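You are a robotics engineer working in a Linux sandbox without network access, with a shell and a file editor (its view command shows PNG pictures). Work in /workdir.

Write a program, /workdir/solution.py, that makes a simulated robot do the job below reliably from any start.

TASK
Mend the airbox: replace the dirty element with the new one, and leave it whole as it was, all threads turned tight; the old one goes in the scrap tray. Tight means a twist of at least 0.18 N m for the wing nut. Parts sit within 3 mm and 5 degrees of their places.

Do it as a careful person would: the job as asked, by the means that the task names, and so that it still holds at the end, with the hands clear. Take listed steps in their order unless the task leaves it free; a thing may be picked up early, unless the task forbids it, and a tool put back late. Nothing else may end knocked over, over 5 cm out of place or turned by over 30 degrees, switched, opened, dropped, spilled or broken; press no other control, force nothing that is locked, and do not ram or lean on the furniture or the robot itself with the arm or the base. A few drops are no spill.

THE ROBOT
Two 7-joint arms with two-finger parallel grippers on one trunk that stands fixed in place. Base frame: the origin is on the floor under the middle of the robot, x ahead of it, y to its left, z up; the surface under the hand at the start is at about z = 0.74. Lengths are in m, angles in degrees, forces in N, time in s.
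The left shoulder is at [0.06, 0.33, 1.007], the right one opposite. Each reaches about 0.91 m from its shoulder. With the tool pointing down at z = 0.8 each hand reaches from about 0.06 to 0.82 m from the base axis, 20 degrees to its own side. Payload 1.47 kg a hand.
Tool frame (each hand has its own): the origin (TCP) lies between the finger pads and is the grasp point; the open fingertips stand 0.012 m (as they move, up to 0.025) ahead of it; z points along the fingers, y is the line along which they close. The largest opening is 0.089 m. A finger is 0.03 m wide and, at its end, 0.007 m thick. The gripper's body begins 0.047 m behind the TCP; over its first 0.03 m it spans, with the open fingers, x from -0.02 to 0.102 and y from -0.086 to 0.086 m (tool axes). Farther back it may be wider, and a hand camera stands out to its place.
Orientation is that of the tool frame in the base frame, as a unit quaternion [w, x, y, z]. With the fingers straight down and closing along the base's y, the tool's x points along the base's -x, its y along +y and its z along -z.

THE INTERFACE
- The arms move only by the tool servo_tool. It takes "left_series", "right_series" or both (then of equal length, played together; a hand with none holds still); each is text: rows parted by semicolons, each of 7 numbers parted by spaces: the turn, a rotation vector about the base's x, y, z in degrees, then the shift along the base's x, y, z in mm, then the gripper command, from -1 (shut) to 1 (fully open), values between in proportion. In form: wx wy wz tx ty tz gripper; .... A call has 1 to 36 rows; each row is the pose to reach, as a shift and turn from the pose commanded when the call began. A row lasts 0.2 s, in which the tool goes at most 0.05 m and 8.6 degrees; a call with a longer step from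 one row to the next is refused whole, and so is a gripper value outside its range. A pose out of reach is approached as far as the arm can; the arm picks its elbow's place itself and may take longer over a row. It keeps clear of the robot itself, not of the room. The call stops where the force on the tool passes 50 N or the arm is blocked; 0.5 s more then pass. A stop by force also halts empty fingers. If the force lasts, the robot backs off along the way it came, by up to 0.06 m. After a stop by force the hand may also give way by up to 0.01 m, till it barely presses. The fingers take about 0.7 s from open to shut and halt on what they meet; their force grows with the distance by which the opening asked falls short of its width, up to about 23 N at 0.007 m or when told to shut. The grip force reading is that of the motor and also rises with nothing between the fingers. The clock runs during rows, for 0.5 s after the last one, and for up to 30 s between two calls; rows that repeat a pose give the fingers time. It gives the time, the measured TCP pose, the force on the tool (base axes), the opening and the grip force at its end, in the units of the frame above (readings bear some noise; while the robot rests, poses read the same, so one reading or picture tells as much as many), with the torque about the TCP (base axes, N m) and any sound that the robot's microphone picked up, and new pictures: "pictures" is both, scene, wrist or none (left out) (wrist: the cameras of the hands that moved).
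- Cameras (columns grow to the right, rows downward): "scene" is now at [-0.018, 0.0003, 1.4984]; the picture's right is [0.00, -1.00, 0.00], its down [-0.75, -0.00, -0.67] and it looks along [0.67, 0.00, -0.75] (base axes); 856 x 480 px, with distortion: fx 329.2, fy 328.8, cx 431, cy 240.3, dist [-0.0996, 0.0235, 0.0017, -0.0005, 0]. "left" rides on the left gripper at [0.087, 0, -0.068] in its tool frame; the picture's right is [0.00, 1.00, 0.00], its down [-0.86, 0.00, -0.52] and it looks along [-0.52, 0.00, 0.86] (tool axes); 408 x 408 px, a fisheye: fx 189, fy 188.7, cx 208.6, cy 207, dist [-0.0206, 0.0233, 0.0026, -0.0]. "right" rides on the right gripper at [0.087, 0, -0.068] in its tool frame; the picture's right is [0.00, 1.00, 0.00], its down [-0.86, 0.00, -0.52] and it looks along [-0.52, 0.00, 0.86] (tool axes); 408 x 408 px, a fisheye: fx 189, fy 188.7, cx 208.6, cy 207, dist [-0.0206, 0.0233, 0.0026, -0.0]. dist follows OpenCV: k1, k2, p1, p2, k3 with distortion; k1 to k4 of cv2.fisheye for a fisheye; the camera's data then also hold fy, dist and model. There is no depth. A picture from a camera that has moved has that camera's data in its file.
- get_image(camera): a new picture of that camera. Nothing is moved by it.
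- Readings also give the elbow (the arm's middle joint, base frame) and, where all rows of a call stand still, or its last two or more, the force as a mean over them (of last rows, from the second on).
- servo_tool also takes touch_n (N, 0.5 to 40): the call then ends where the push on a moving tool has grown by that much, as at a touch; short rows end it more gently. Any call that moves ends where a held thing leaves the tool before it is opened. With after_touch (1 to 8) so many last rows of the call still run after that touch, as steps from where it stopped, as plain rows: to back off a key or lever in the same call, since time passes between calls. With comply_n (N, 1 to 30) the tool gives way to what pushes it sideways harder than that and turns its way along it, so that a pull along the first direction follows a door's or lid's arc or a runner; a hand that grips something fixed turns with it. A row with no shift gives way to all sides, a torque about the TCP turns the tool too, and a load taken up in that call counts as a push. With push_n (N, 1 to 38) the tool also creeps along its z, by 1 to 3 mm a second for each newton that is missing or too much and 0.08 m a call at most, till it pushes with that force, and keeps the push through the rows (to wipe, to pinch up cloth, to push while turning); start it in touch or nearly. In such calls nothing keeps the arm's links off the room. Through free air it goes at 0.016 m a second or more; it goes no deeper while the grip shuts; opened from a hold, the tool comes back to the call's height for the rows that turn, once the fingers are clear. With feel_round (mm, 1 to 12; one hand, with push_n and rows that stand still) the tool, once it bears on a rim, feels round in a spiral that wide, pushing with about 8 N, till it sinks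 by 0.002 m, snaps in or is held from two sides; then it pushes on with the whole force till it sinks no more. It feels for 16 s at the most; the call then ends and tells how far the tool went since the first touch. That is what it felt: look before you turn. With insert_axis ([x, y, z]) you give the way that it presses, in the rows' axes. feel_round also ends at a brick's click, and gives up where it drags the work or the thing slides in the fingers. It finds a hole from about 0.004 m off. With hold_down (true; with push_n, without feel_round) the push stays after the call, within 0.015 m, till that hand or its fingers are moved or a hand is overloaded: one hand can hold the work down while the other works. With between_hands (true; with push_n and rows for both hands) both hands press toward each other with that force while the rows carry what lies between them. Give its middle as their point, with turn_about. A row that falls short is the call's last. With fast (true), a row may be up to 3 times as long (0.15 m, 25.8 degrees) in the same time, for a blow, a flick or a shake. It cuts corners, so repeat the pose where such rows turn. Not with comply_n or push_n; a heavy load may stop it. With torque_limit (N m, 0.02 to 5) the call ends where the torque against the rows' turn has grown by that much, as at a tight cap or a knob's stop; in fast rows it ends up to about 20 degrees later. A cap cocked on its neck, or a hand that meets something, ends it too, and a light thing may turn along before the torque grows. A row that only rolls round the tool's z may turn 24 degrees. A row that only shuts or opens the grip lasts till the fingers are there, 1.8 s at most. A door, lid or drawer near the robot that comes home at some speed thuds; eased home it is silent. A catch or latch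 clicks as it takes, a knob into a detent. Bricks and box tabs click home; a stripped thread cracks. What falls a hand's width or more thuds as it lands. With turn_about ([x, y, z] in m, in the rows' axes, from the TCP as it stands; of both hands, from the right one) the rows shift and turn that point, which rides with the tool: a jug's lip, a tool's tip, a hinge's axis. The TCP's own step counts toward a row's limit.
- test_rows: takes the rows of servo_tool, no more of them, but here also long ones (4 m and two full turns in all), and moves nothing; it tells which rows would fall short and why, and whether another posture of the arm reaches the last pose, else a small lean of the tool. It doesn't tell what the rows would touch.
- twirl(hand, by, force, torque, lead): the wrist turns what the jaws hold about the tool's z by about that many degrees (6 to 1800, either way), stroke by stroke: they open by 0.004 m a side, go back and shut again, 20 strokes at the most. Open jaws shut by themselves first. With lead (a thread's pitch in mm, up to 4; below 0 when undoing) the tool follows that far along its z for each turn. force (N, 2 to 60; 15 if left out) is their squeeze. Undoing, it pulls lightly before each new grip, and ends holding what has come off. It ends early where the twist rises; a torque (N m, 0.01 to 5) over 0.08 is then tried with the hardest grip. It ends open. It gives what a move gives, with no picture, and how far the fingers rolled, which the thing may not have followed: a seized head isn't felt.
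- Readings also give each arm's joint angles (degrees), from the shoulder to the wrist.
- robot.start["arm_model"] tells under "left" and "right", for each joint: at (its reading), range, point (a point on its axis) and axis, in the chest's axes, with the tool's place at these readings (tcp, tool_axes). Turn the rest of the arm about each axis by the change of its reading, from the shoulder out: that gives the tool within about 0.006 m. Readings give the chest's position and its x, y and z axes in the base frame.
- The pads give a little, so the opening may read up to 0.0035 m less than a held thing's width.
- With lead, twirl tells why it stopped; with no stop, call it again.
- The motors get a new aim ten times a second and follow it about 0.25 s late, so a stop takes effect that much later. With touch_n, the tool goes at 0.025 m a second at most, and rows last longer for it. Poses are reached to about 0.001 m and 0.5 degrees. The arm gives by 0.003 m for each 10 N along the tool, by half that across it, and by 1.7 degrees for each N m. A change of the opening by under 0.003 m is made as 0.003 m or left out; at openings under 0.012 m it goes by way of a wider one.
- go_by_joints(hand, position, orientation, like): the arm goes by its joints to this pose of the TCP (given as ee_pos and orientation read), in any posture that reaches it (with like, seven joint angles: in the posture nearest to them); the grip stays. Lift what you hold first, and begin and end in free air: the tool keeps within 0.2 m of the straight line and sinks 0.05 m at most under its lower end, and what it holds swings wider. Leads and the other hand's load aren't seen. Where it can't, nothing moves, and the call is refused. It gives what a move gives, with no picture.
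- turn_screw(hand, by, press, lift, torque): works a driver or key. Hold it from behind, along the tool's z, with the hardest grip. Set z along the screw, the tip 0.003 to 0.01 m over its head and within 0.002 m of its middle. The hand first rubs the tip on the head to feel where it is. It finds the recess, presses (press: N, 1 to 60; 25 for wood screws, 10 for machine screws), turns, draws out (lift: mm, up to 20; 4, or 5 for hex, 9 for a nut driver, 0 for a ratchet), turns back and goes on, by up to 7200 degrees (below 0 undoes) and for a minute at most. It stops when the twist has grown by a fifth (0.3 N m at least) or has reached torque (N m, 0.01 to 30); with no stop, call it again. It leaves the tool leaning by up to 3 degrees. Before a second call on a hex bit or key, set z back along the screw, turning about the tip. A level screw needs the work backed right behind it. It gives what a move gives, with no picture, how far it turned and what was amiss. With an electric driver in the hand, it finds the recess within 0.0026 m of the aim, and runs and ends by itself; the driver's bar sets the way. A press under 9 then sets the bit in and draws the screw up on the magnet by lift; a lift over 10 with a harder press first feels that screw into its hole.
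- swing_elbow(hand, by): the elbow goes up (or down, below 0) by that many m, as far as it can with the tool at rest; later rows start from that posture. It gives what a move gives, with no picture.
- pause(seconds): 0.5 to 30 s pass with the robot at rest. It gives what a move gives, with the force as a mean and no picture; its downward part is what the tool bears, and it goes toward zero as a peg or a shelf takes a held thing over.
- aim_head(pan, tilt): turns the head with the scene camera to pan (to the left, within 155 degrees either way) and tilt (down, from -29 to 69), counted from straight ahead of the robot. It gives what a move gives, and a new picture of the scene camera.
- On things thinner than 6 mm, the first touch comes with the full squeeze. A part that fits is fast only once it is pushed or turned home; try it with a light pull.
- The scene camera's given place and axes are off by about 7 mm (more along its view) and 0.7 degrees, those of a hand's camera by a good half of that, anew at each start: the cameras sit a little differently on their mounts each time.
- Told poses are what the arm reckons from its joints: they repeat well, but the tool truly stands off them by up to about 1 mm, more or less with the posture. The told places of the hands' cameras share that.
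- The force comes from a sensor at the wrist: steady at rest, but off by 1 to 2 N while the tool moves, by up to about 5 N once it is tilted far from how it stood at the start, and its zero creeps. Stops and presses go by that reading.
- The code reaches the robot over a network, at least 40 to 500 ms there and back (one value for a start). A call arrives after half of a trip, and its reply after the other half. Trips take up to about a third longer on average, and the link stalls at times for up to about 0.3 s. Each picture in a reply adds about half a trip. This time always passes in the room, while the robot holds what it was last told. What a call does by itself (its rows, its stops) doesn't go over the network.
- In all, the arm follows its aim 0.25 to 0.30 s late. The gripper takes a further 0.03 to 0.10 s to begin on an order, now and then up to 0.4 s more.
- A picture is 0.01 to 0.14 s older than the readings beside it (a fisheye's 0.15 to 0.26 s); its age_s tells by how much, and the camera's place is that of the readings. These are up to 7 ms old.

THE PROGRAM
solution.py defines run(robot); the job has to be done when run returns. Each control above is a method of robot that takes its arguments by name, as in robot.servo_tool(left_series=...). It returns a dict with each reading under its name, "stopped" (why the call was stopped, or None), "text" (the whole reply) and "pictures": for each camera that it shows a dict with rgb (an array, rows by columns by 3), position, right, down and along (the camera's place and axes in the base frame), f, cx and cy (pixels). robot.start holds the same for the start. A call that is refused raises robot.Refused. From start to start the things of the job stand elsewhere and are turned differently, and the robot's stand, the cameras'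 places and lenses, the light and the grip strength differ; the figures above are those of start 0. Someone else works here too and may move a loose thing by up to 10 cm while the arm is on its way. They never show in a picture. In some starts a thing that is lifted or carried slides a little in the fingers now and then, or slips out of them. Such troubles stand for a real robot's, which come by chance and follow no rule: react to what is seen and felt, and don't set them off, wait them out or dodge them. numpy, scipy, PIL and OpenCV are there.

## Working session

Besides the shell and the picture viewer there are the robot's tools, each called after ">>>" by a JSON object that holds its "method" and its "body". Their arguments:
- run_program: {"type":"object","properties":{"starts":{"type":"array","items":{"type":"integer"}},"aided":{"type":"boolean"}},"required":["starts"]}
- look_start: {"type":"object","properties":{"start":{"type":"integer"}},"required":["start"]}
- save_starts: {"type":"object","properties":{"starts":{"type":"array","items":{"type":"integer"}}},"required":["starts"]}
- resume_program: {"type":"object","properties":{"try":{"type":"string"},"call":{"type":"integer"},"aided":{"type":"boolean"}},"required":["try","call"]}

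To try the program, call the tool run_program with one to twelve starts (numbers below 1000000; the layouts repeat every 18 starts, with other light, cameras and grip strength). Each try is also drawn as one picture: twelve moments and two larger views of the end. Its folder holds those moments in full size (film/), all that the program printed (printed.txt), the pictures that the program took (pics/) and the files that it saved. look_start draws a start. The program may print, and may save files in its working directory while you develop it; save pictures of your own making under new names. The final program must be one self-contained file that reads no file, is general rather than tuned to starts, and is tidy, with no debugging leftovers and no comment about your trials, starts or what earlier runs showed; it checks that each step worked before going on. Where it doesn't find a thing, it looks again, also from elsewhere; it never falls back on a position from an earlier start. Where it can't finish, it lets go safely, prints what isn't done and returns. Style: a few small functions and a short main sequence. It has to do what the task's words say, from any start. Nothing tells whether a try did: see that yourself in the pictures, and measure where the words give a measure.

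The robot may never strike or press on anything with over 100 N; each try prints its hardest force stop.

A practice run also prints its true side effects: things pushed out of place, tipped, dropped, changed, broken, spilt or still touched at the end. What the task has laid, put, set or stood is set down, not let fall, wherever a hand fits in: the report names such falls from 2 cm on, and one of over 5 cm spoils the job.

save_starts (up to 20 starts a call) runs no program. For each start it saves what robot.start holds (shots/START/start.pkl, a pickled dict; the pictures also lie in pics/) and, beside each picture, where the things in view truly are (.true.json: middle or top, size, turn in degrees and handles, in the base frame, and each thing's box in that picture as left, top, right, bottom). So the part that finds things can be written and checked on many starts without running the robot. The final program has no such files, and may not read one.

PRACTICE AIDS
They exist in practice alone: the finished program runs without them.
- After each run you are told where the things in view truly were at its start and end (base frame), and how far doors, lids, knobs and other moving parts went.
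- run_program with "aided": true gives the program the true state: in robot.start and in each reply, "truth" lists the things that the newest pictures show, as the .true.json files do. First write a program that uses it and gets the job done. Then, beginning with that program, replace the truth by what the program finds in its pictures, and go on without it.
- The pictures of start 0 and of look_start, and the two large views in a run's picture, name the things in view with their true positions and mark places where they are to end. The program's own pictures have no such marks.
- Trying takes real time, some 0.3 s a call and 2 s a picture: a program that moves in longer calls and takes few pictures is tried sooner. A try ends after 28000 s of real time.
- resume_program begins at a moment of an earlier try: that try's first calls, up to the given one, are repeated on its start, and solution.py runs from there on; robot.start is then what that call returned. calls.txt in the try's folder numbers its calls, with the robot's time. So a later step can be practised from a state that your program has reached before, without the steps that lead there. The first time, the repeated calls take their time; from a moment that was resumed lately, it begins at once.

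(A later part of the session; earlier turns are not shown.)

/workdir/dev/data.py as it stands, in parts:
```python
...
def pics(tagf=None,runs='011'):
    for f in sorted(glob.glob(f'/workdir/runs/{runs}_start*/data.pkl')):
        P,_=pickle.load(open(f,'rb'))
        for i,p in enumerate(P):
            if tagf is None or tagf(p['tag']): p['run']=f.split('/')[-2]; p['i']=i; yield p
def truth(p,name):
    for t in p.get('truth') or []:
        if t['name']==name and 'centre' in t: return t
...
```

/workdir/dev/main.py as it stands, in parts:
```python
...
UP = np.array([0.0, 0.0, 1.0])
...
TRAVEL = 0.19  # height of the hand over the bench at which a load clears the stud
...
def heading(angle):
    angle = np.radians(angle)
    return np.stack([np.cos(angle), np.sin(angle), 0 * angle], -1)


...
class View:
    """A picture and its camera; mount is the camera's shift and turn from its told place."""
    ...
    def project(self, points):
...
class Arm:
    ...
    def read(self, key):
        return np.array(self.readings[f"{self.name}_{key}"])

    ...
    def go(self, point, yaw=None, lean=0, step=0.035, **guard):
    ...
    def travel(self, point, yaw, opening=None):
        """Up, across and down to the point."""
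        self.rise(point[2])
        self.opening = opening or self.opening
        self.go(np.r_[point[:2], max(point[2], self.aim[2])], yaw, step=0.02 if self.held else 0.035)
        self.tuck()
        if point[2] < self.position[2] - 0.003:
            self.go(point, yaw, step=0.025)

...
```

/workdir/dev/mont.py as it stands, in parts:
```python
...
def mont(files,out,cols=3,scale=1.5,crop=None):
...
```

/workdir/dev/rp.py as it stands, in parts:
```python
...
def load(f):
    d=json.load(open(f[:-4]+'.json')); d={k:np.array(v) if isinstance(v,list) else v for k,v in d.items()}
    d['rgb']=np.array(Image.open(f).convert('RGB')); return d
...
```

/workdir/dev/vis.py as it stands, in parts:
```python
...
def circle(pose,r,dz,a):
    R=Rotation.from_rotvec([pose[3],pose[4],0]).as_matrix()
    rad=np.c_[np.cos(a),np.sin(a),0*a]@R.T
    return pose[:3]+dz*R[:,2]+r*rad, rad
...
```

```bash
cd /workdir; cat dev/harness.py; cat dev/e7.py; cat dev/rp.py; cat dev/sh.sh; cat dev/mont.py; cat dev/data.py; nproc
```

```text
# ---- dev harness
import pickle as _pk
_LOG=open('log.txt','w'); _PICS=[]; _T={}
np.set_printoptions(precision=1,suppress=True,linewidth=220)
def _log(*a): print(*a,file=_LOG,flush=True)
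def _truth(r,name):
    name={'lid':'airbox lid'}.get(name,name)
    for t in r.get('truth') or []:
        if t['name']==name and 'centre' in t: return t
_H={'lid':.012,'wing nut':.0105,'new element':.024,'dirty element':.024,'scrap tray':.015}
_play=Arm.play
def _p(self,rows,**g):
    held=self.held
    try: return _play(self,rows,**g)
    finally:
        r=self.readings; msg=''
        t=_truth(r,held.name) if held else None
        if t: msg='HELD %s err %s tilt %s'%(held.name,(np.array(t['centre'])-_H[held.name]*UP-held.foot)*1000,t['tilt'])
        n=_truth(r,'wing nut')
        if n and apart(np.array(n['centre']),self.position)<.01: msg+=' nut z %s yaw %s'%(n['centre'][2],n['yaw'])
        _log('%.0f %s'%(r['clock'],self.name[0]),self.position*1000,'d',(self.position-self.aim)*1000,'yaw %.0f op %.1f'%(self.yaw,self.read('opening')*1000),'F',self.read('ft_force'),'Tz',self.read('torque')[2],'J7',self.read('joint angles')[6],'ey %.0f'%(1000*self.read('elbow')[1]),list(g),msg,(r['stopped'] or '')[15:100],r.get('sound') or '')
Arm.play=_p
def _pic(self):
    r=self.robot.get_image(camera=self.name); _T.update(truth=r.get('truth')); return r['pictures'][self.name]
Arm.picture=_pic
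_Q=[]
def _rec(f,i):
    def g(*a):
        r=f(*a); _Q.append(r[i]); return r
    return g
match=_rec(match,0); fit_rims=_rec(fit_rims,1); dark_hole=_rec(dark_hole,1)
for _c in (Round,Nut,Tray):
    def _w(f):
        def g(self,view,around,reach,levels):
            _Q.clear(); ok=f(self,view,around,reach,levels); t=_truth(_T,self.name)
            _log('  SEE',self.name,ok,'reach',reach,'q',*['%.2f'%q for q in _Q],self.foot*1000,'lean %.1f ang %.0f'%(self.lean(),self.angle),t and ('err',(self.foot+_H[self.name]*UP-t['centre'])*1000,t['yaw'],t['tilt']))
            return ok
        return g
    _c.recognise=_w(_c.recognise)
_persist=persist
def persist(shop,step,*a):
    _log('STEP',step.__name__,[x.axis*1000 for x in shop.arms],[list(np.round(x.mount,5)) for x in shop.arms] if step is remove_nut else '',shop.nut.foot if shop.nut.foot is None else shop.nut.foot*1000)
    return _persist(shop,step,*a)
_mi=Mishap.__init__
def _m(self,*a): _log('MISHAP',*a); Exception.__init__(self,*a)
Mishap.__init__=_m
_tuck=Arm.tuck
def _tk(self):
    e=self.read('elbow'); r=self.readings; _tuck(self)
    if r is not self.readings: _log('  TUCK',self.name,e*1000,self.read('elbow')*1000,(self.position-self.aim)*1000)
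Arm.tuck=_tk

import pickle
def run(robot):
    shop=Shop(robot); P=[]; rng=np.random.default_rng(int(abs(robot.start['left_ee_pos'][0])*1e6))
    persist(shop,survey); persist(shop,remove_nut)
    A=shop.arm_for(shop.airbox); S=A.side; nut=shop.nut; state={'wings':None}
    def tr(tag=''):
        r=robot.get_image(camera=A.name); p=dict(r['pictures'][A.name]); t=[t for t in r['truth'] if t['name']=='wing nut']; t=t[0] if t else None
        p.update(tag=tag,arm=A.name,mount=A.mount,axis=A.axis.copy(),nut=t,wings=state['wings'],tcp=A.position,yaw=A.yaw); P.append(p)
        return t
    def shoot(c,w):
        for d in ([0,0,0],np.r_[rng.uniform(-.04,.1),rng.uniform(-.14,.14),0]):
            A.travel(A.within(c+d+.19*UP),A.facing(c+d),.059); tr('hover')
        A.travel(c+.12*UP,A.facing(c),.059)
        for k in (0,90,180):
            A.go(c+.12*UP,A.facing(c)+k*S); tr('mid')
        y=A.facing(c)+S*((S*(w+180-A.facing(c))+92)%360-92)
        A.travel(c+.073*UP,y); tr('pre'); A.go(c+.026*UP,y); t=tr('at'); print('  J7',A.read('joint angles')[6],'yaw',round(y),round(A.yaw),t)
        return y
    try:
        t=tr('up'); c=np.r_[t['centre'][:2],A.axis[2]]; nut.angle=t['yaw']
        A.travel(c+.028*UP,nut.grip_yaw(A),.059); A.jaws(0)
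        spot=A.axis*[1,0,1]+[-.21,-.12*S if S>0 else 0,0]; Y=90*S
        A.travel(spot+.19*UP,Y); A.go(spot+.1*UP,Y,66); A.go(spot+.045*UP,Y,66); A.go(spot+.005*UP,Y,66,step=.003,touch_n=3)
        print('  leaned',A.position*1000,A.read('joint angles').round())
        A.jaws(.059); A.go(A.aim+.08*UP,Y,66); A.rise(); w=Y
        for i in range(4):
            t=tr('x'); c=np.r_[t['centre'][:2],A.axis[2]]
            if t['tilt']<60: print('upright',t); break
            w+=(t['yaw']+90-w+90)%180-90; state['wings']=w
            y=shoot(c,w); A.go(c+.025*UP,y); A.jaws(0)
            if i==3: break
            c=A.within(A.axis+rng.uniform(.2,.27)*heading(180+rng.uniform(-15,45)),.62); y2=A.facing(c)+S*rng.uniform(-50,230)
            A.travel(c+.035*UP,y2); A.go(c+.015*UP,step=.003,touch_n=3); A.jaws(.059); A.rise(); w+=y2-y; state['wings']=None
    except Exception as e: print('EXC',repr(e))
    finally: pickle.dump(P,open('data.pkl','wb'))
import sys,json,glob; sys.path.insert(0,'/workdir/dev')
from main import *
from PIL import Image
np.set_printoptions(precision=2,suppress=True,linewidth=200)
class R0: start={'left_ee_pos':[0,0,0],'right_ee_pos':[0,0,0]}
def load(f):
    d=json.load(open(f[:-4]+'.json')); d={k:np.array(v) if isinstance(v,list) else v for k,v in d.items()}
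    d['rgb']=np.array(Image.open(f).convert('RGB')); return d
def mount(run,arm,axis):
    fs=sorted(glob.glob(f'/workdir/runs/{run}/pics/*_{arm}.png'))[1:6]
    s=Shop(R0); s.lid.foot=np.array(axis)+.087*UP
    return calibrate([load(f) for f in fs],s.lid,.827)[0]
#!/bin/bash
# sh.sh run from to
sed -n "$2,$3p" /workdir/runs/$1/log.txt | sed 's/  */ /g; s/\[ /[/g; s/ \[\]//; s/array//g; s/the force on the tool changed by as much as was asked.*/TOUCH/; s/; the commanded.*//' | cut -c1-190
import sys,pickle,cv2,numpy as np
def load(f):
    if f.endswith('.pkl'): return pickle.load(open(f,'rb'))['rgb'][:,:,::-1].copy()
    return cv2.imread(f)
def mont(files,out,cols=3,scale=1.5,crop=None):
    ims=[]
    for f in files:
        im=load(f) if isinstance(f,str) else f
        if crop: im=im[crop[1]:crop[3],crop[0]:crop[2]]
        im=cv2.resize(im,None,fx=scale,fy=scale,interpolation=cv2.INTER_CUBIC)
        if isinstance(f,str): cv2.putText(im,f.split('/')[-1],(5,15),0,0.5,(0,255,255),1)
        ims.append(im)
    H=max(i.shape[0] for i in ims);W=max(i.shape[1] for i in ims)
    ims=[np.pad(i,((0,H-i.shape[0]),(0,W-i.shape[1]),(0,0))) for i in ims]
    while len(ims)%cols: ims.append(np.zeros_like(ims[0]))
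    cv2.imwrite(out,np.vstack([np.hstack(ims[i:i+cols]) for i in range(0,len(ims),cols)]))
if __name__=='__main__':
    crop=None; a=sys.argv
    if ',' in a[3]: crop=list(map(int,a[3].split(','))); fs=a[4:]
    else: fs=a[3:]
    mont(fs,'dev/m.png',int(a[1]),float(a[2]),crop)
import pickle,glob,numpy as np
def pics(tagf=None,runs='011'):
    for f in sorted(glob.glob(f'/workdir/runs/{runs}_start*/data.pkl')):
        P,_=pickle.load(open(f,'rb'))
        for i,p in enumerate(P):
            if tagf is None or tagf(p['tag']): p['run']=f.split('/')[-2]; p['i']=i; yield p
def truth(p,name):
    for t in p.get('truth') or []:
        if t['name']==name and 'centre' in t: return t
def sane(p): return not (p['run'][-1] in '16' and p['i']>11 and not (p['tag'].endswith('new element') and p['tag'][:2] in('pr','at','LO')))
2
```

```bash
cd /workdir; cat dev/main.py dev/harness.py > solution.py; python3 -c "import ast;ast.parse(open('solution.py').read())"
```

```text
(no output)
```

>>> {"method": "run_program", "body": {"starts": [41,29,34,25,26,28]}}

```text
start 41: the program ran to its end; ended at 615 s after 289 calls; force stops 0; side effects: none; picture: runs/025_start41/film.png
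truly, at the start (base frame, m): new element middle [0.569, 0.103, 0.764], turned -56.0 degrees; airbox lid middle [0.575, -0.1, 0.839], turned -90.0 degrees; wing nut middle [0.575, -0.1, 0.861], turned -90.0 degrees; dirty element middle [0.575, -0.1, 0.808], turned -90.0 degrees; scrap tray top [0.595, -0.36, 0.744], turned -90.0 degrees
truly, at the end (base frame, m): new element middle [0.576, -0.1, 0.808], turned -72.0 degrees; airbox lid middle [0.576, -0.1, 0.839], turned -93.0 degrees; wing nut middle [0.575, -0.1, 0.861], turned -156.0 degrees; dirty element middle [0.595, -0.36, 0.768], turned -117.0 degrees; scrap tray top [0.595, -0.36, 0.744], turned -90.0 degrees; scrap tray middle [0.595, -0.36, 0.755], turned -90.0 degrees
Trying again: the wing nut slipped out of the fingers
The airbox is mended.

start 29: the program ran to its end; ended at 605 s after 284 calls; force stops 0; side effects: none; picture: runs/025_start29/film.png
truly, at the start (base frame, m): new element middle [0.591, 0.254, 0.764], turned -47.0 degrees; airbox lid middle [0.575, -0.05, 0.839], turned -90.0 degrees; wing nut middle [0.575, -0.05, 0.861], turned -90.0 degrees; dirty element middle [0.575, -0.05, 0.808], turned -90.0 degrees; scrap tray top [0.595, -0.31, 0.744], turned -90.0 degrees; scrap tray middle [0.595, -0.31, 0.755], turned -90.0 degrees
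truly, at the end (base frame, m): new element middle [0.575, -0.05, 0.808], turned -75.0 degrees; airbox lid middle [0.575, -0.05, 0.839], turned -91.0 degrees; wing nut middle [0.575, -0.05, 0.861], turned -158.0 degrees; dirty element middle [0.598, -0.307, 0.768], turned -114.0 degrees; scrap tray top [0.595, -0.31, 0.744], turned -90.0 degrees; scrap tray middle [0.595, -0.31, 0.755], turned -90.0 degrees
The airbox is mended.

start 34: the program ran to its end; ended at 679 s after 295 calls; force stops 0; side effects: none; picture: runs/025_start34/film.png
truly, at the start (base frame, m): new element middle [0.483, 0.215, 0.764], turned -33.0 degrees; airbox lid middle [0.575, 0.0, 0.839], turned -90.0 degrees; wing nut middle [0.575, 0.0, 0.861], turned -90.0 degrees; dirty element middle [0.575, 0.0, 0.808], turned -90.0 degrees; scrap tray top [0.595, -0.26, 0.744], turned -90.0 degrees
truly, at the end (base frame, m): new element middle [0.576, 0.0, 0.808], turned -47.0 degrees; airbox lid middle [0.575, -0.001, 0.839], turned -88.0 degrees; wing nut middle [0.575, 0.0, 0.861], turned 142.0 degrees; dirty element middle [0.595, -0.258, 0.768], turned -115.0 degrees; scrap tray top [0.595, -0.26, 0.744], turned -90.0 degrees; scrap tray middle [0.595, -0.26, 0.755], turned -90.0 degrees
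Trying again: the new element has moved
The airbox is mended.

start 25: the program ran to its end; ended at 665 s after 280 calls; force stops 0; side effects: none; picture: runs/025_start25/film.png
truly, at the start (base frame, m): new element middle [0.594, 0.281, 0.764], turned -97.0 degrees; airbox lid middle [0.625, 0.05, 0.839], turned -90.0 degrees; wing nut middle [0.625, 0.05, 0.861], turned -90.0 degrees; dirty element middle [0.625, 0.05, 0.808], turned -90.0 degrees; scrap tray top [0.645, -0.21, 0.744], turned -90.0 degrees
truly, at the end (base frame, m): new element middle [0.625, 0.051, 0.808], turned -119.0 degrees; airbox lid middle [0.624, 0.05, 0.839], turned -87.0 degrees; wing nut middle [0.625, 0.05, 0.861], turned 147.0 degrees; dirty element middle [0.643, -0.21, 0.768], turned -111.0 degrees; scrap tray top [0.645, -0.21, 0.744], turned -90.0 degrees
The airbox is mended.

start 26: the program ran to its end; ended at 337 s after 157 calls; force stops 0; side effects: none; picture: runs/025_start26/film.png
truly, at the start (base frame, m): new element middle [0.729, 0.397, 0.764], turned -30.0 degrees; airbox lid middle [0.675, 0.1, 0.839], turned -90.0 degrees; wing nut middle [0.675, 0.1, 0.861], turned -90.0 degrees; dirty element middle [0.675, 0.1, 0.808], turned -90.0 degrees; scrap tray top [0.695, -0.16, 0.744], turned -90.0 degrees
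truly, at the end (base frame, m): new element middle [0.729, 0.397, 0.764], turned -30.0 degrees; airbox lid middle [0.493, -0.006, 0.752], turned -107.0 degrees; wing nut middle [0.484, 0.292, 0.75], turned -30.0 degrees; dirty element middle [0.675, 0.1, 0.808], turned -90.0 degrees; scrap tray top [0.695, -0.16, 0.744], turned -90.0 degrees
Trying again: the right hand fell short
Trying again: the right hand fell short
Trying again: the right hand fell short
Trying again: the right hand fell short
Trying again: the right hand fell short
Trying again: the right hand fell short
Trying again: the right hand fell short
Trying again: the right hand fell short
Not done: put the dirty element in the scrap tray; fit the new element; fit the lid; turn the wing nut tight

start 28: the program ran to its end; ended at 628 s after 294 calls; force stops 0; side effects: none; picture: runs/025_start28/film.png
truly, at the start (base frame, m): new element middle [0.476, 0.224, 0.764], turned 98.0 degrees; airbox lid middle [0.575, 0.0, 0.839], turned -90.0 degrees; wing nut middle [0.575, 0.0, 0.861], turned -90.0 degrees; dirty element middle [0.575, 0.0, 0.808], turned -90.0 degrees; scrap tray top [0.595, -0.26, 0.744], turned -90.0 degrees
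truly, at the end (base frame, m): new element middle [0.576, 0.0, 0.808], turned 79.0 degrees; airbox lid middle [0.575, 0.0, 0.839], turned -87.0 degrees; wing nut middle [0.575, 0.0, 0.861], turned 144.0 degrees; dirty element middle [0.594, -0.257, 0.768], turned -116.0 degrees; scrap tray top [0.595, -0.26, 0.744], turned -90.0 degrees; scrap tray middle [0.595, -0.26, 0.755], turned -90.0 degrees
The airbox is mended.
```

```bash
cd /workdir; grep -n 'STEP\|MISHAP' runs/025_start26/log.txt | cut -c1-150; N=$(grep -n 'STEP scrap' runs/025_start26/log.txt | cut -d: -f1); dev/sh.sh 025_start26 $N $((N+30)); echo; grep -n 'STEP\|MISHAP' runs/025_start41/log.txt | cut -c1-100
```

```text
1:STEP survey [array([  0.,   0., 740.]), array([  0.,   0., 740.])]  None
29:STEP remove_nut [array([674.9, 101.4, 741. ]), array([675.2, 100.1, 741. ])] [[np.float64(-0.00292), np.float64(-0.0023), np.float64(-0.00029), np.
107:STEP remove_lid [array([675.2, 100.7, 741. ]), array([675.2, 100.1, 741. ])]  [483.8 293.4 741. ]
125:STEP scrap_element [array([675.2, 100.7, 741. ]), array([675.2, 100.1, 741. ])]  [483.8 293.4 741. ]
131:MISHAP the right hand fell short
134:MISHAP the right hand fell short
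137:MISHAP the right hand fell short
140:MISHAP the right hand fell short
143:MISHAP the right hand fell short
146:MISHAP the right hand fell short
149:MISHAP the right hand fell short
152:MISHAP the right hand fell short
153:STEP withdraw [array([675.2, 100.7, 741. ]), array([675.2, 100.1, 741. ])]  [483.8 293.4 741. ]
STEP scrap_element [([675.2, 100.7, 741. ]), ([675.2, 100.1, 741. ])] [483.8 293.4 741. ]
308 l [493.5 -4.3 1031.6] d [0. 0.2 0.6] yaw 52 op 60.5 F [-0.1 -0.6 -0.1] Tz 0.0 J7 -90.6 ey 255 
309 l [493.6 -4.2 1031.1] d [0.1 0.3 0.1] yaw 53 op 88.3 F [-0.3 -0.3 -0.1] Tz -0.01 J7 -90.1 ey 255 
312 l [349.7 380.3 1101.5] d [-0.3 0.3 0.5] yaw 100 op 88.3 F [-0.3 0.2 -0.2] Tz -0.01 J7 -76.1 ey 393 
 TUCK left [-69. 393. 1267.] [-70. 362. 1273.] [-0.2 -0.1 0.1]
317 r [587.4 13.9 1098.5] d [-29.3 -46.6 -1.5] yaw -60 op 42.5 F [0.2 0.2 0.3] Tz 0.01 J7 -85.0 ey -193 
MISHAP the right hand fell short
 TUCK left [-70. 362. 1273.] [-70. 362. 1273.] [-0.1 -0.2 0.2]
319 r [587.2 13.5 1099. ] d [-29.5 -47. 0.5] yaw -60 op 42.5 F [-0.1 0. 0.1] Tz 0.01 J7 -84.9 ey -193 
MISHAP the right hand fell short
 TUCK left [-70. 362. 1273.] [-70. 362. 1273.] [-0.2 -0.1 0.2]
321 r [587.1 13.5 1098.8] d [-29.6 -47. -0.2] yaw -60 op 42.5 F [0. 0.1 0. ] Tz 0.01 J7 -84.9 ey -194 
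MISHAP the right hand fell short
 TUCK left [-70. 362. 1273.] [-70. 362. 1273.] [-0.2 -0.1 0.2]
323 r [587.5 15.3 1098.1] d [-29.2 -45.2 -0.7] yaw -59 op 42.5 F [0. 0. 0.] Tz 0.01 J7 -85.5 ey -192 
MISHAP the right hand fell short
 TUCK left [-70. 362. 1273.] [-70. 362. 1273.] [-0.2 -0.1 0.2]
324 r [587.4 15.8 1097.3] d [-29.3 -44.7 -0.8] yaw -59 op 42.5 F [-0.3 0. 0.1] Tz 0.01 J7 -85.3 ey -195 
MISHAP the right hand fell short
 TUCK left [-70. 362. 1273.] [-70. 362. 1273.] [-0.2 -0.1 0.2]
326 r [587.8 17.6 1096.8] d [-28.9 -42.9 -0.5] yaw -59 op 42.5 F [-0.1 0. 0.1] Tz 0.01 J7 -85.5 ey -192 
MISHAP the right hand fell short
 TUCK left [-70. 362. 1273.] [-70. 362. 1273.] [-0.2 -0.1 0.2]
328 r [587.6 17.4 1097. ] d [-29.1 -43.1 0.2] yaw -59 op 42.5 F [-0.1 0. 0.1] Tz 0.02 J7 -85.5 ey -194 
MISHAP the right hand fell short
 TUCK left [-70. 362. 1273.] [-70. 362. 1273.] [-0.2 -0.1 0.2]
330 r [587.5 18.5 1095.8] d [-29.2 -42. -1.2] yaw -59 op 42.5 F [0. 0.3 0.1] Tz 0.01 J7 -85.4 ey -194 
MISHAP the right hand fell short
STEP withdraw [([675.2, 100.7, 741. ]), ([675.2, 100.1, 741. ])] [483.8 293.4 741. ]
 TUCK left [-70. 362. 1273.] [-70. 362. 1273.] [-0.2 -0.1 0.2]
332 r [587.4 18.1 1095.4] d [-0.1 -0.4 -0.4] yaw -57 op 88.7 F [-0.2 0.6 -0.3] Tz 0.02 J7 -87.8 ey -195 

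1:STEP survey [array([  0.,   0., 740.]), array([  0.,   0., 740.])]  None
29:STEP remove_nut [array([ 575.4, -100.2,  740.4]), array([ 575.4, -100.4,  740.4])] [[np.float64(0
101:MISHAP the wing nut slipped out of the fingers
110:STEP remove_lid [array([ 575.4, -100.2,  740.4]), array([ 574.8, -100.1,  740.4])]  [ 339.1 -235
130:STEP scrap_element [array([ 575.4, -100.2,  740.4]), array([ 574.8, -100.1,  740.4])]  [ 339.1 -
154:STEP fit [array([ 575.4, -100.2,  740.4]), array([ 574.8, -100.1,  740.4])]  [ 339.1 -235.1  740
187:STEP fit [array([ 575.4, -100.2,  740.4]), array([ 574.8, -100.1,  740.4])]  [ 339.1 -235.1  740
206:STEP fasten_nut [array([ 575.4, -100.2,  740.4]), array([ 574.8, -100.1,  740.4])]  [ 339.1 -235
280:STEP withdraw [array([ 575.4, -100.2,  740.4]), array([ 575. , -100. ,  740.4])]  [ 575.  -100. 
```

```bash
cd /workdir; python3 - <<'E'
s=open('dev/main.py').read()
s=s.replace("""        self.go(np.r_[point[:2], max(point[2], self.aim[2])], yaw, step=0.02 if self.held else 0.035)""","""        self.go(np.r_[point[:2], max(point[2], self.axis[2] + TRAVEL)], yaw, step=0.02 if self.held else 0.035)""")
open('dev/main.py','w').write(s)
E
cat > dev/lying.py <<'E'
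import pickle,glob,sys; sys.path.insert(0,'/workdir/dev')
from rp import *
def lying():
    for f in sorted(glob.glob('/workdir/runs/024_start*/data.pkl')):
        for i,p in enumerate(pickle.load(open(f,'rb'))):
            p['run']=f.split('/')[-2]; p['i']=i; yield p
def crop(p,c,half=.035,size=160):
    v=View(p,p['mount']); u=v.project(np.array(c)); r=max(np.linalg.norm(v.project(np.array(c)+[half,0,0])-u),np.linalg.norm(v.project(np.array(c)+[0,half,0])-u))
    k=size/2/r; M=np.array([[k,0,size/2-k*u[0]],[0,k,size/2-k*u[1]]])
    return cv2.warpAffine(p['rgb'][:,:,::-1].copy(),M,(size,size),flags=cv2.INTER_CUBIC),M
if __name__=='__main__':
    from mont import mont
    ims=[]
    for p in lying():
        t=p['nut']
        if t and 'centre' in t and p['tag'] in('hover','mid','pre','at'):
            im,M=crop(p,t['centre']); cv2.putText(im,f"{p['run'][9:]} {p['i']} {p['tag']}",(2,12),0,.4,(0,255,255),1); ims.append(im)
    print(len(ims)); mont(ims[:70],'/workdir/dev/m.png',7,1.2)
E
python3 dev/lying.py
```

```text
168
```

View /workdir/dev/m.png

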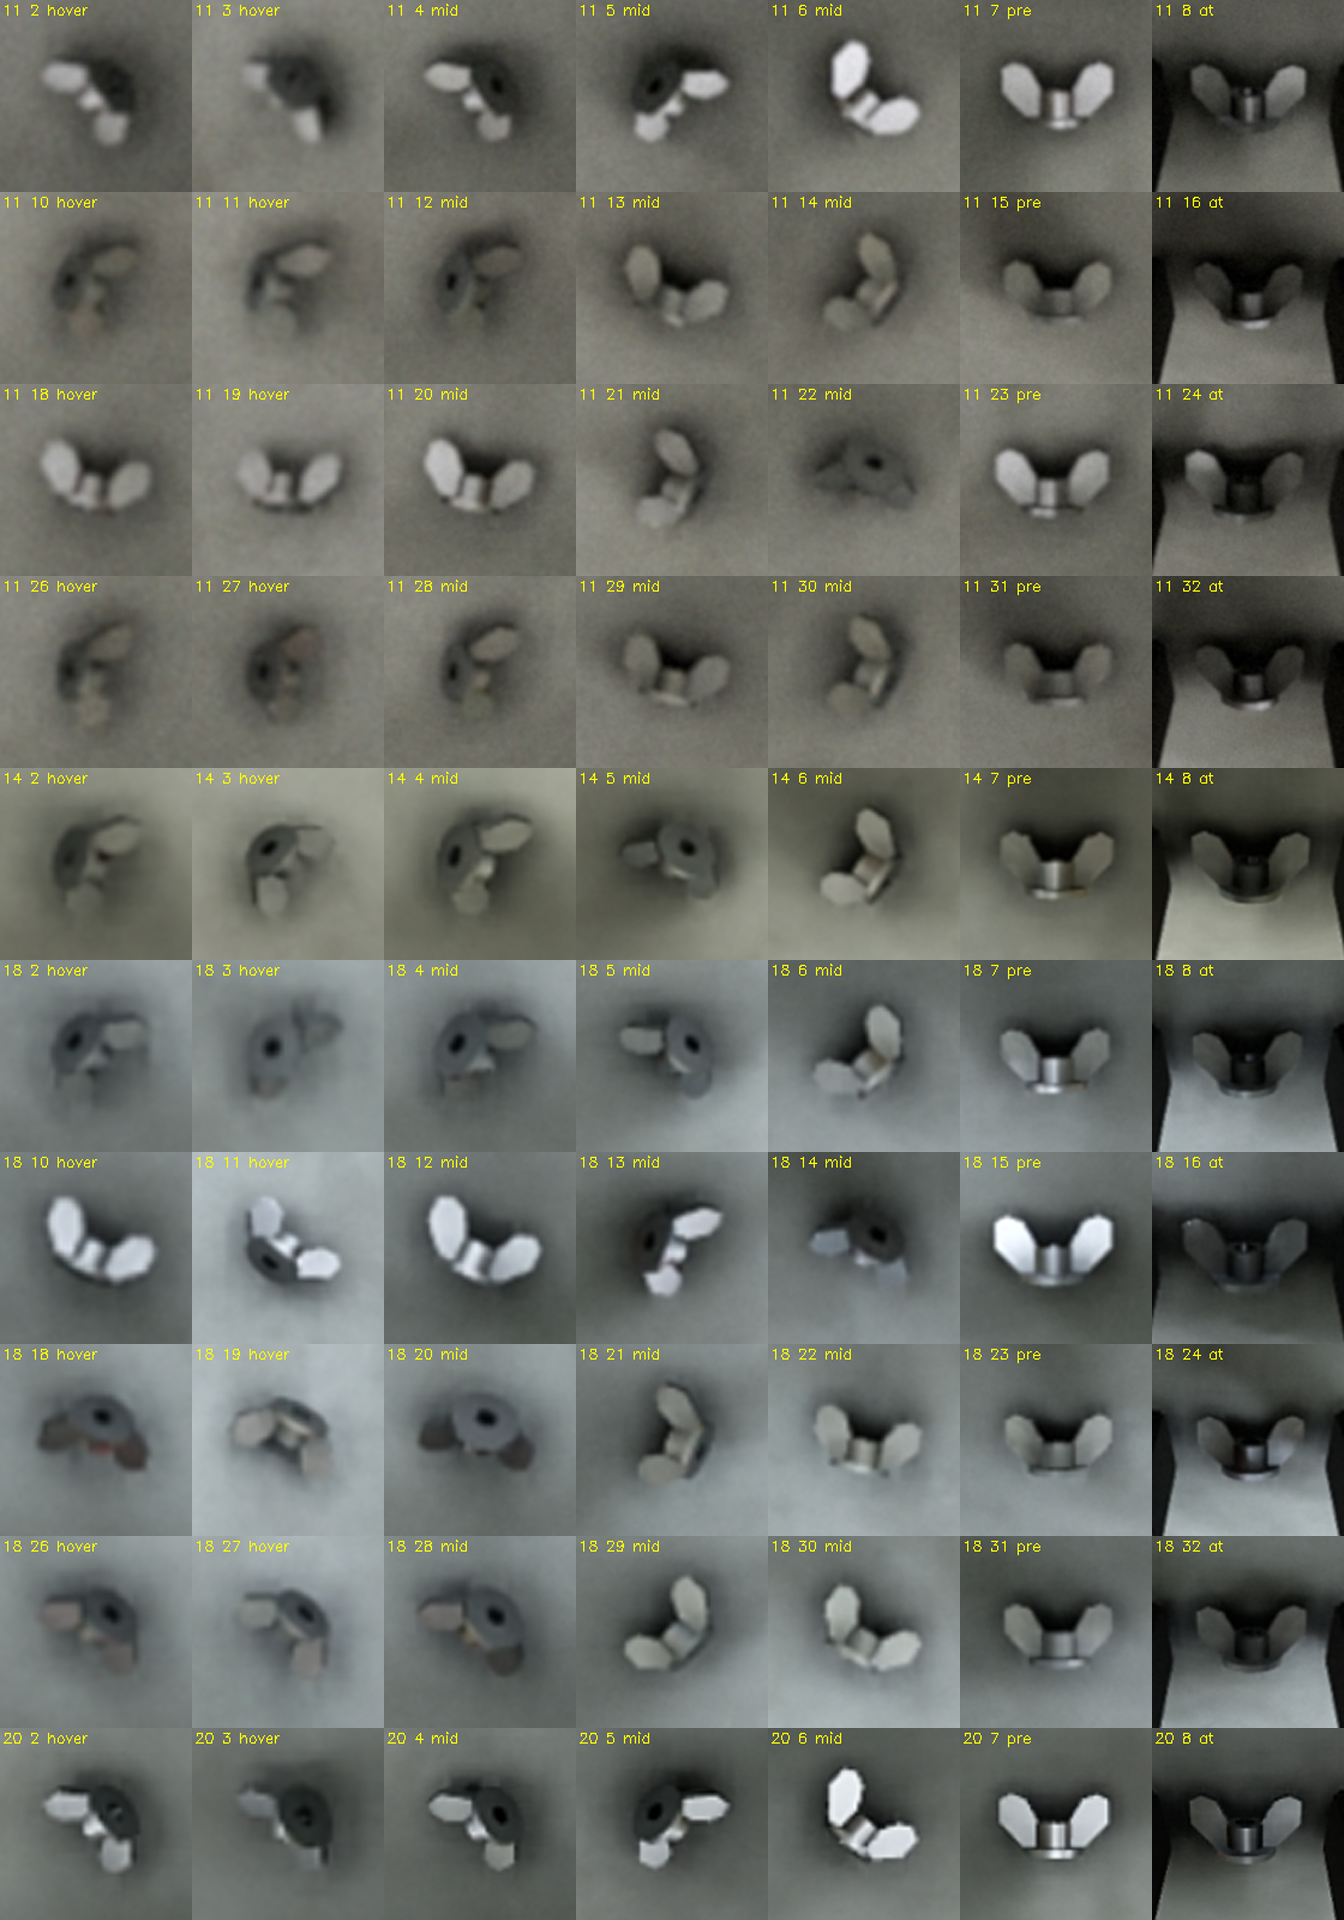

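```bash
cd /workdir; cat > dev/t9.py <<'E'
from lying import *
from mont import mont
ims=[]
for p in lying():
    t=p['nut']
    if t and 'centre' in t and p['tag']=='pre':
        v=View(p,p['mount']); c=np.array(t['centre']); w=p['wings']
        ax=heading(w)*np.sin(np.radians(116))+UP*np.cos(np.radians(116)); side=heading(w+90); n=np.cross(ax,side); n*=np.sign(n[2])
        r,z=np.meshgrid(np.arange(-25,25,.125),np.arange(28,-7,-.125))
        P=c+(r[...,None]*side+(z[...,None]-10.5)*ax+2.5*n)/1000
        px=v.project(P); im=np.stack([map_coordinates(v.rgb[...,k],[px[...,1],px[...,0]],order=3) for k in (2,1,0)],-1).clip(0,255).astype(np.uint8).copy()
        for a in range(-25,25,5): cv2.line(im,(int((a+25)*8),0),(int((a+25)*8),8),(0,255,255))
        for a in range(-5,28,5): cv2.line(im,(0,int((28-a)*8)),(8,int((28-a)*8)),(0,255,255))
        poly=np.array([(5,9),(9,15),(12,21),(14,21),(16,21),(18,18),(19,15),(18,11),(10,2)])
        for s in (1,-1):
            for a,b in poly: cv2.circle(im,(int((s*a+25)*8),int((28-b)*8)),2,(0,0,255),-1)
        ims.append(im); print(p['run'],p['i'],t,round(w),p['axis'][2])
mont(ims[:12],'/workdir/dev/m.png',3,1.1)
E
cd dev; python3 t9.py | head -14
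```

```text
024_start11 7 {'name': 'wing nut', 'centre': [0.365, 0.004, 0.746], 'size': [0.038, 0.022, 0.021], 'yaw': 178.0, 'tilt': 116, 'foot_top_z': [0.732, 0.761]} -92 0.7397
024_start11 15 {'name': 'wing nut', 'centre': [0.313, -0.095, 0.746], 'size': [0.038, 0.022, 0.021], 'yaw': -73.0, 'tilt': 116, 'foot_top_z': [0.732, 0.761]} 17 0.7397
024_start11 23 {'name': 'wing nut', 'centre': [0.359, -0.156, 0.746], 'size': [0.038, 0.022, 0.021], 'yaw': 15.0, 'tilt': 116, 'foot_top_z': [0.732, 0.761]} 105 0.7397
024_start11 31 {'name': 'wing nut', 'centre': [0.355, -0.138, 0.746], 'size': [0.038, 0.022, 0.021], 'yaw': -73.0, 'tilt': 116, 'foot_top_z': [0.732, 0.761]} 17 0.7397
024_start14 7 {'name': 'wing nut', 'centre': [0.463, -0.123, 0.746], 'size': [0.038, 0.022, 0.021], 'yaw': 14.0, 'tilt': 116, 'foot_top_z': [0.732, 0.761]} 104 0.7396
024_start18 7 {'name': 'wing nut', 'centre': [0.467, -0.123, 0.746], 'size': [0.038, 0.022, 0.021], 'yaw': -1.0, 'tilt': 116, 'foot_top_z': [0.732, 0.761]} 89 0.7404999999999999
024_start18 15 {'name': 'wing nut', 'centre': [0.459, 0.024, 0.746], 'size': [0.038, 0.022, 0.021], 'yaw': 113.0, 'tilt': 116, 'foot_top_z': [0.732, 0.761]} -157 0.7404999999999999
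024_start18 23 {'name': 'wing nut', 'centre': [0.521, -0.081, 0.746], 'size': [0.038, 0.022, 0.021], 'yaw': -56.0, 'tilt': 116, 'foot_top_z': [0.732, 0.761]} 34 0.7404999999999999
024_start18 31 {'name': 'wing nut', 'centre': [0.475, -0.096, 0.746], 'size': [0.038, 0.022, 0.021], 'yaw': -84.0, 'tilt': 116, 'foot_top_z': [0.732, 0.761]} 6 0.7404999999999999
024_start20 7 {'name': 'wing nut', 'centre': [0.364, 0.003, 0.746], 'size': [0.038, 0.022, 0.021], 'yaw': -179.0, 'tilt': 116, 'foot_top_z': [0.732, 0.761]} -89 0.7403
024_start21 7 {'name': 'wing nut', 'centre': [0.363, -0.127, 0.746], 'size': [0.038, 0.022, 0.021], 'yaw': 4.0, 'tilt': 116, 'foot_top_z': [0.732, 0.761]} 94 0.7402
024_start21 15 {'name': 'wing nut', 'centre': [0.35, 0.071, 0.746], 'size': [0.038, 0.022, 0.021], 'yaw': 157.0, 'tilt': 116, 'foot_top_z': [0.732, 0.761]} -113 0.7402
024_start21 23 {'name': 'wing nut', 'centre': [0.358, 0.043, 0.746], 'size': [0.038, 0.022, 0.021], 'yaw': -109.0, 'tilt': 116, 'foot_top_z': [0.732, 0.761]} -19 0.7402
024_start21 31 {'name': 'wing nut', 'centre': [0.378, -0.081, 0.746], 'size': [0.038, 0.022, 0.021], 'yaw': -102.0, 'tilt': 116, 'foot_top_z': [0.732, 0.761]} -12 0.7402
```

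View /workdir/dev/m.png

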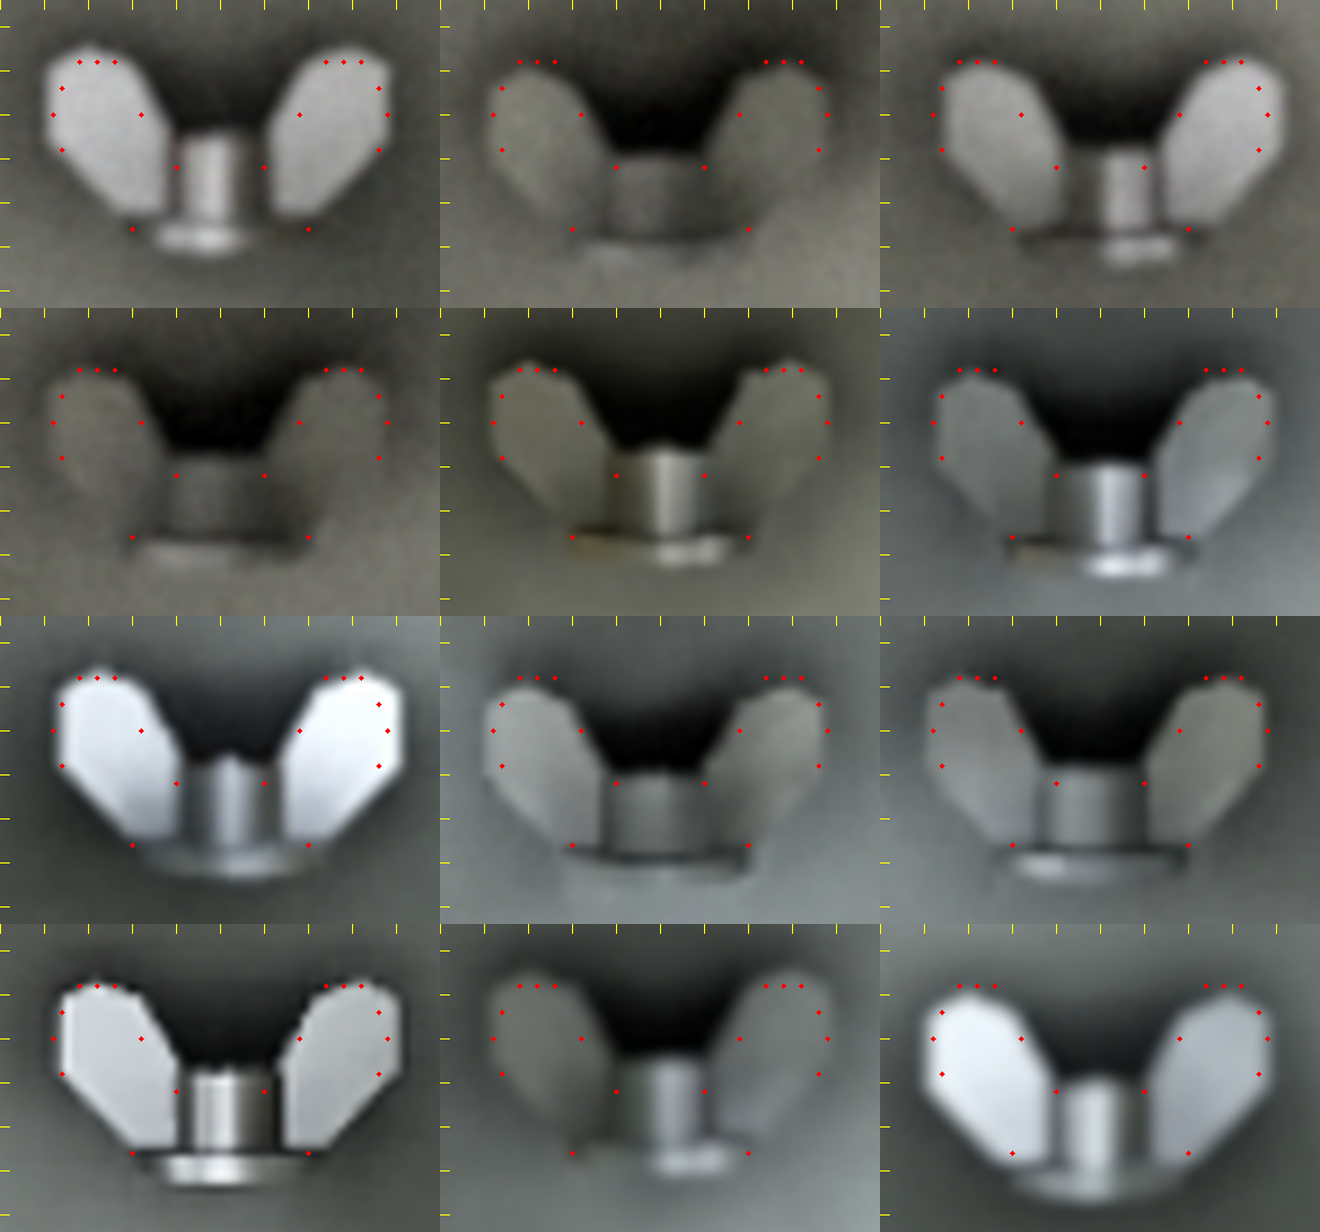

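```bash
cd /workdir/dev; cat > t10.py <<'E'
from data import *
import collections
c=collections.Counter()
for p in pics():
    t=truth(p,'wing nut')
    c[(p['tag'],None if not t else round(t['centre'][2],2))]+=1
for k in sorted(c,key=str): print(k,c[k])
print(p.keys())
E
python3 t10.py; cat test_nut.py; python3 -c "
import pickle;d=pickle.load(open('mounts.pkl','rb'));print(type(d),list(d)[:5])"
```

```text
('LOST airbox lid', 0.75) 2
('LOST airbox lid', 0.86) 16
('LOST dirty element', 0.86) 8
('LOST new element', 0.86) 1
('LOST wing nut', 0.86) 16
('after airbox lid', 0.75) 12
('after dirty element', 0.75) 6
('after new element', 0.75) 6
('after new element', 0.86) 2
('after wing nut', 0.75) 6
('at airbox lid', 0.75) 14
('at airbox lid', 0.86) 16
('at dirty element', 0.75) 6
('at dirty element', 0.86) 8
('at new element', 0.75) 6
('at new element', 0.86) 3
('at wing nut', 0.75) 6
('at wing nut', 0.86) 14
('cal', 0.86) 80
('end', 0.86) 8
('held airbox lid', 0.75) 39
('held airbox lid', 0.86) 8
('held dirty element', 0.75) 18
('held new element', 0.75) 18
('held new element', 0.86) 6
('held wing nut', 0.76) 6
('held wing nut', 0.86) 1
('held wing nut', 0.89) 36
('nut on lid', 0.86) 16
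('pre airbox lid', 0.75) 14
('pre airbox lid', 0.86) 18
('pre dirty element', 0.75) 6
('pre dirty element', 0.86) 8
('pre new element', 0.75) 6
('pre new element', 0.86) 3
('pre wing nut', 0.75) 12
('pre wing nut', 0.86) 28
('scene', 0.86) 8
('tray', 0.75) 6
dict_keys(['position', 'right', 'down', 'along', 'f', 'cx', 'cy', 'fy', 'dist', 'model', 'age_s', 'rgb', 'truth', 'tcp', 'quat', 'opening', 'tag', 'arm', 'run', 'i'])
import sys,time; sys.path.insert(0,'/workdir/dev')
from data import *; from v2 import *
np.set_printoptions(precision=2,suppress=True,linewidth=200)
M=pickle.load(open('/workdir/dev/mounts.pkl','rb')); rng=np.random.default_rng(0)
R={}; C={}
d=lambda a,b:(a-b+90)%180-90
for p in filter(sane,pics()):
    if p['tag']=='scene': continue
    t=truth(p,'wing nut')
    if not t: continue
    c=np.array(t['centre']); v=View(p,M[p['run'],p['arm']]); t0=time.time()
    if p['tag']=='cal': C.setdefault((p['run'],p['arm']),[]).append((v,c,t['yaw']))
    if p['tag'] in('cal','nut on lid','end'):
        R.setdefault(p['tag'],[]).append(np.r_[0,0,0,0,d(wing_angle([v],c-.0105*UP),t['yaw']),0,0,0,p['i']]); continue
    px=v.project(c)
    if np.hypot(*(px-207))>180 or (px[1]>215 and 'nut' not in p['tag']): continue
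    h,s=nut_hole(v,c+np.r_[rng.uniform(-.07,.07,2),0],.13) if not p['tag']=='held wing nut' else nut_hole(v,c,.02)
    tag=p['tag'] if 'nut' in p['tag'] else 'other %.2f'%(np.round(np.linalg.norm(c-v.origin)/.05)*.05)
    R.setdefault(tag,[]).append(np.r_[s,(h-c)*1000,d(wing_angle([v],h-.0105*UP),t['yaw']),np.linalg.norm(c-v.origin),time.time()-t0,int(p['run'][-1]),p['i']])
for k,a in sorted(R.items()):
    a=np.array(a); print(k,len(a),'score min %.2f med %.2f'%(a[:,0].min(),np.median(a[:,0])),'med',np.median(abs(a[:,1:5]),0),'max',abs(a[:,1:5]).max(0),'t %.2f'%a[:,6].mean(), 'bad pos',(abs(a[:,1:3]).max(1)>5).sum(),'bad yaw',(abs(a[:,4])>10).sum())
    for r in a:
        if 'nut' in k and (abs(r[1:3]).max()>3 or abs(r[4])>6): print('     ',r)
print([d(wing_angle([v for v,_,_ in L],L[0][1]-.0105*UP),L[0][2]) for L in C.values()])
<class 'dict'> [('011_start0', 'right'), ('011_start0', 'left'), ('011_start1', 'left'), ('011_start1', 'right'), ('011_start2', 'right')]
```

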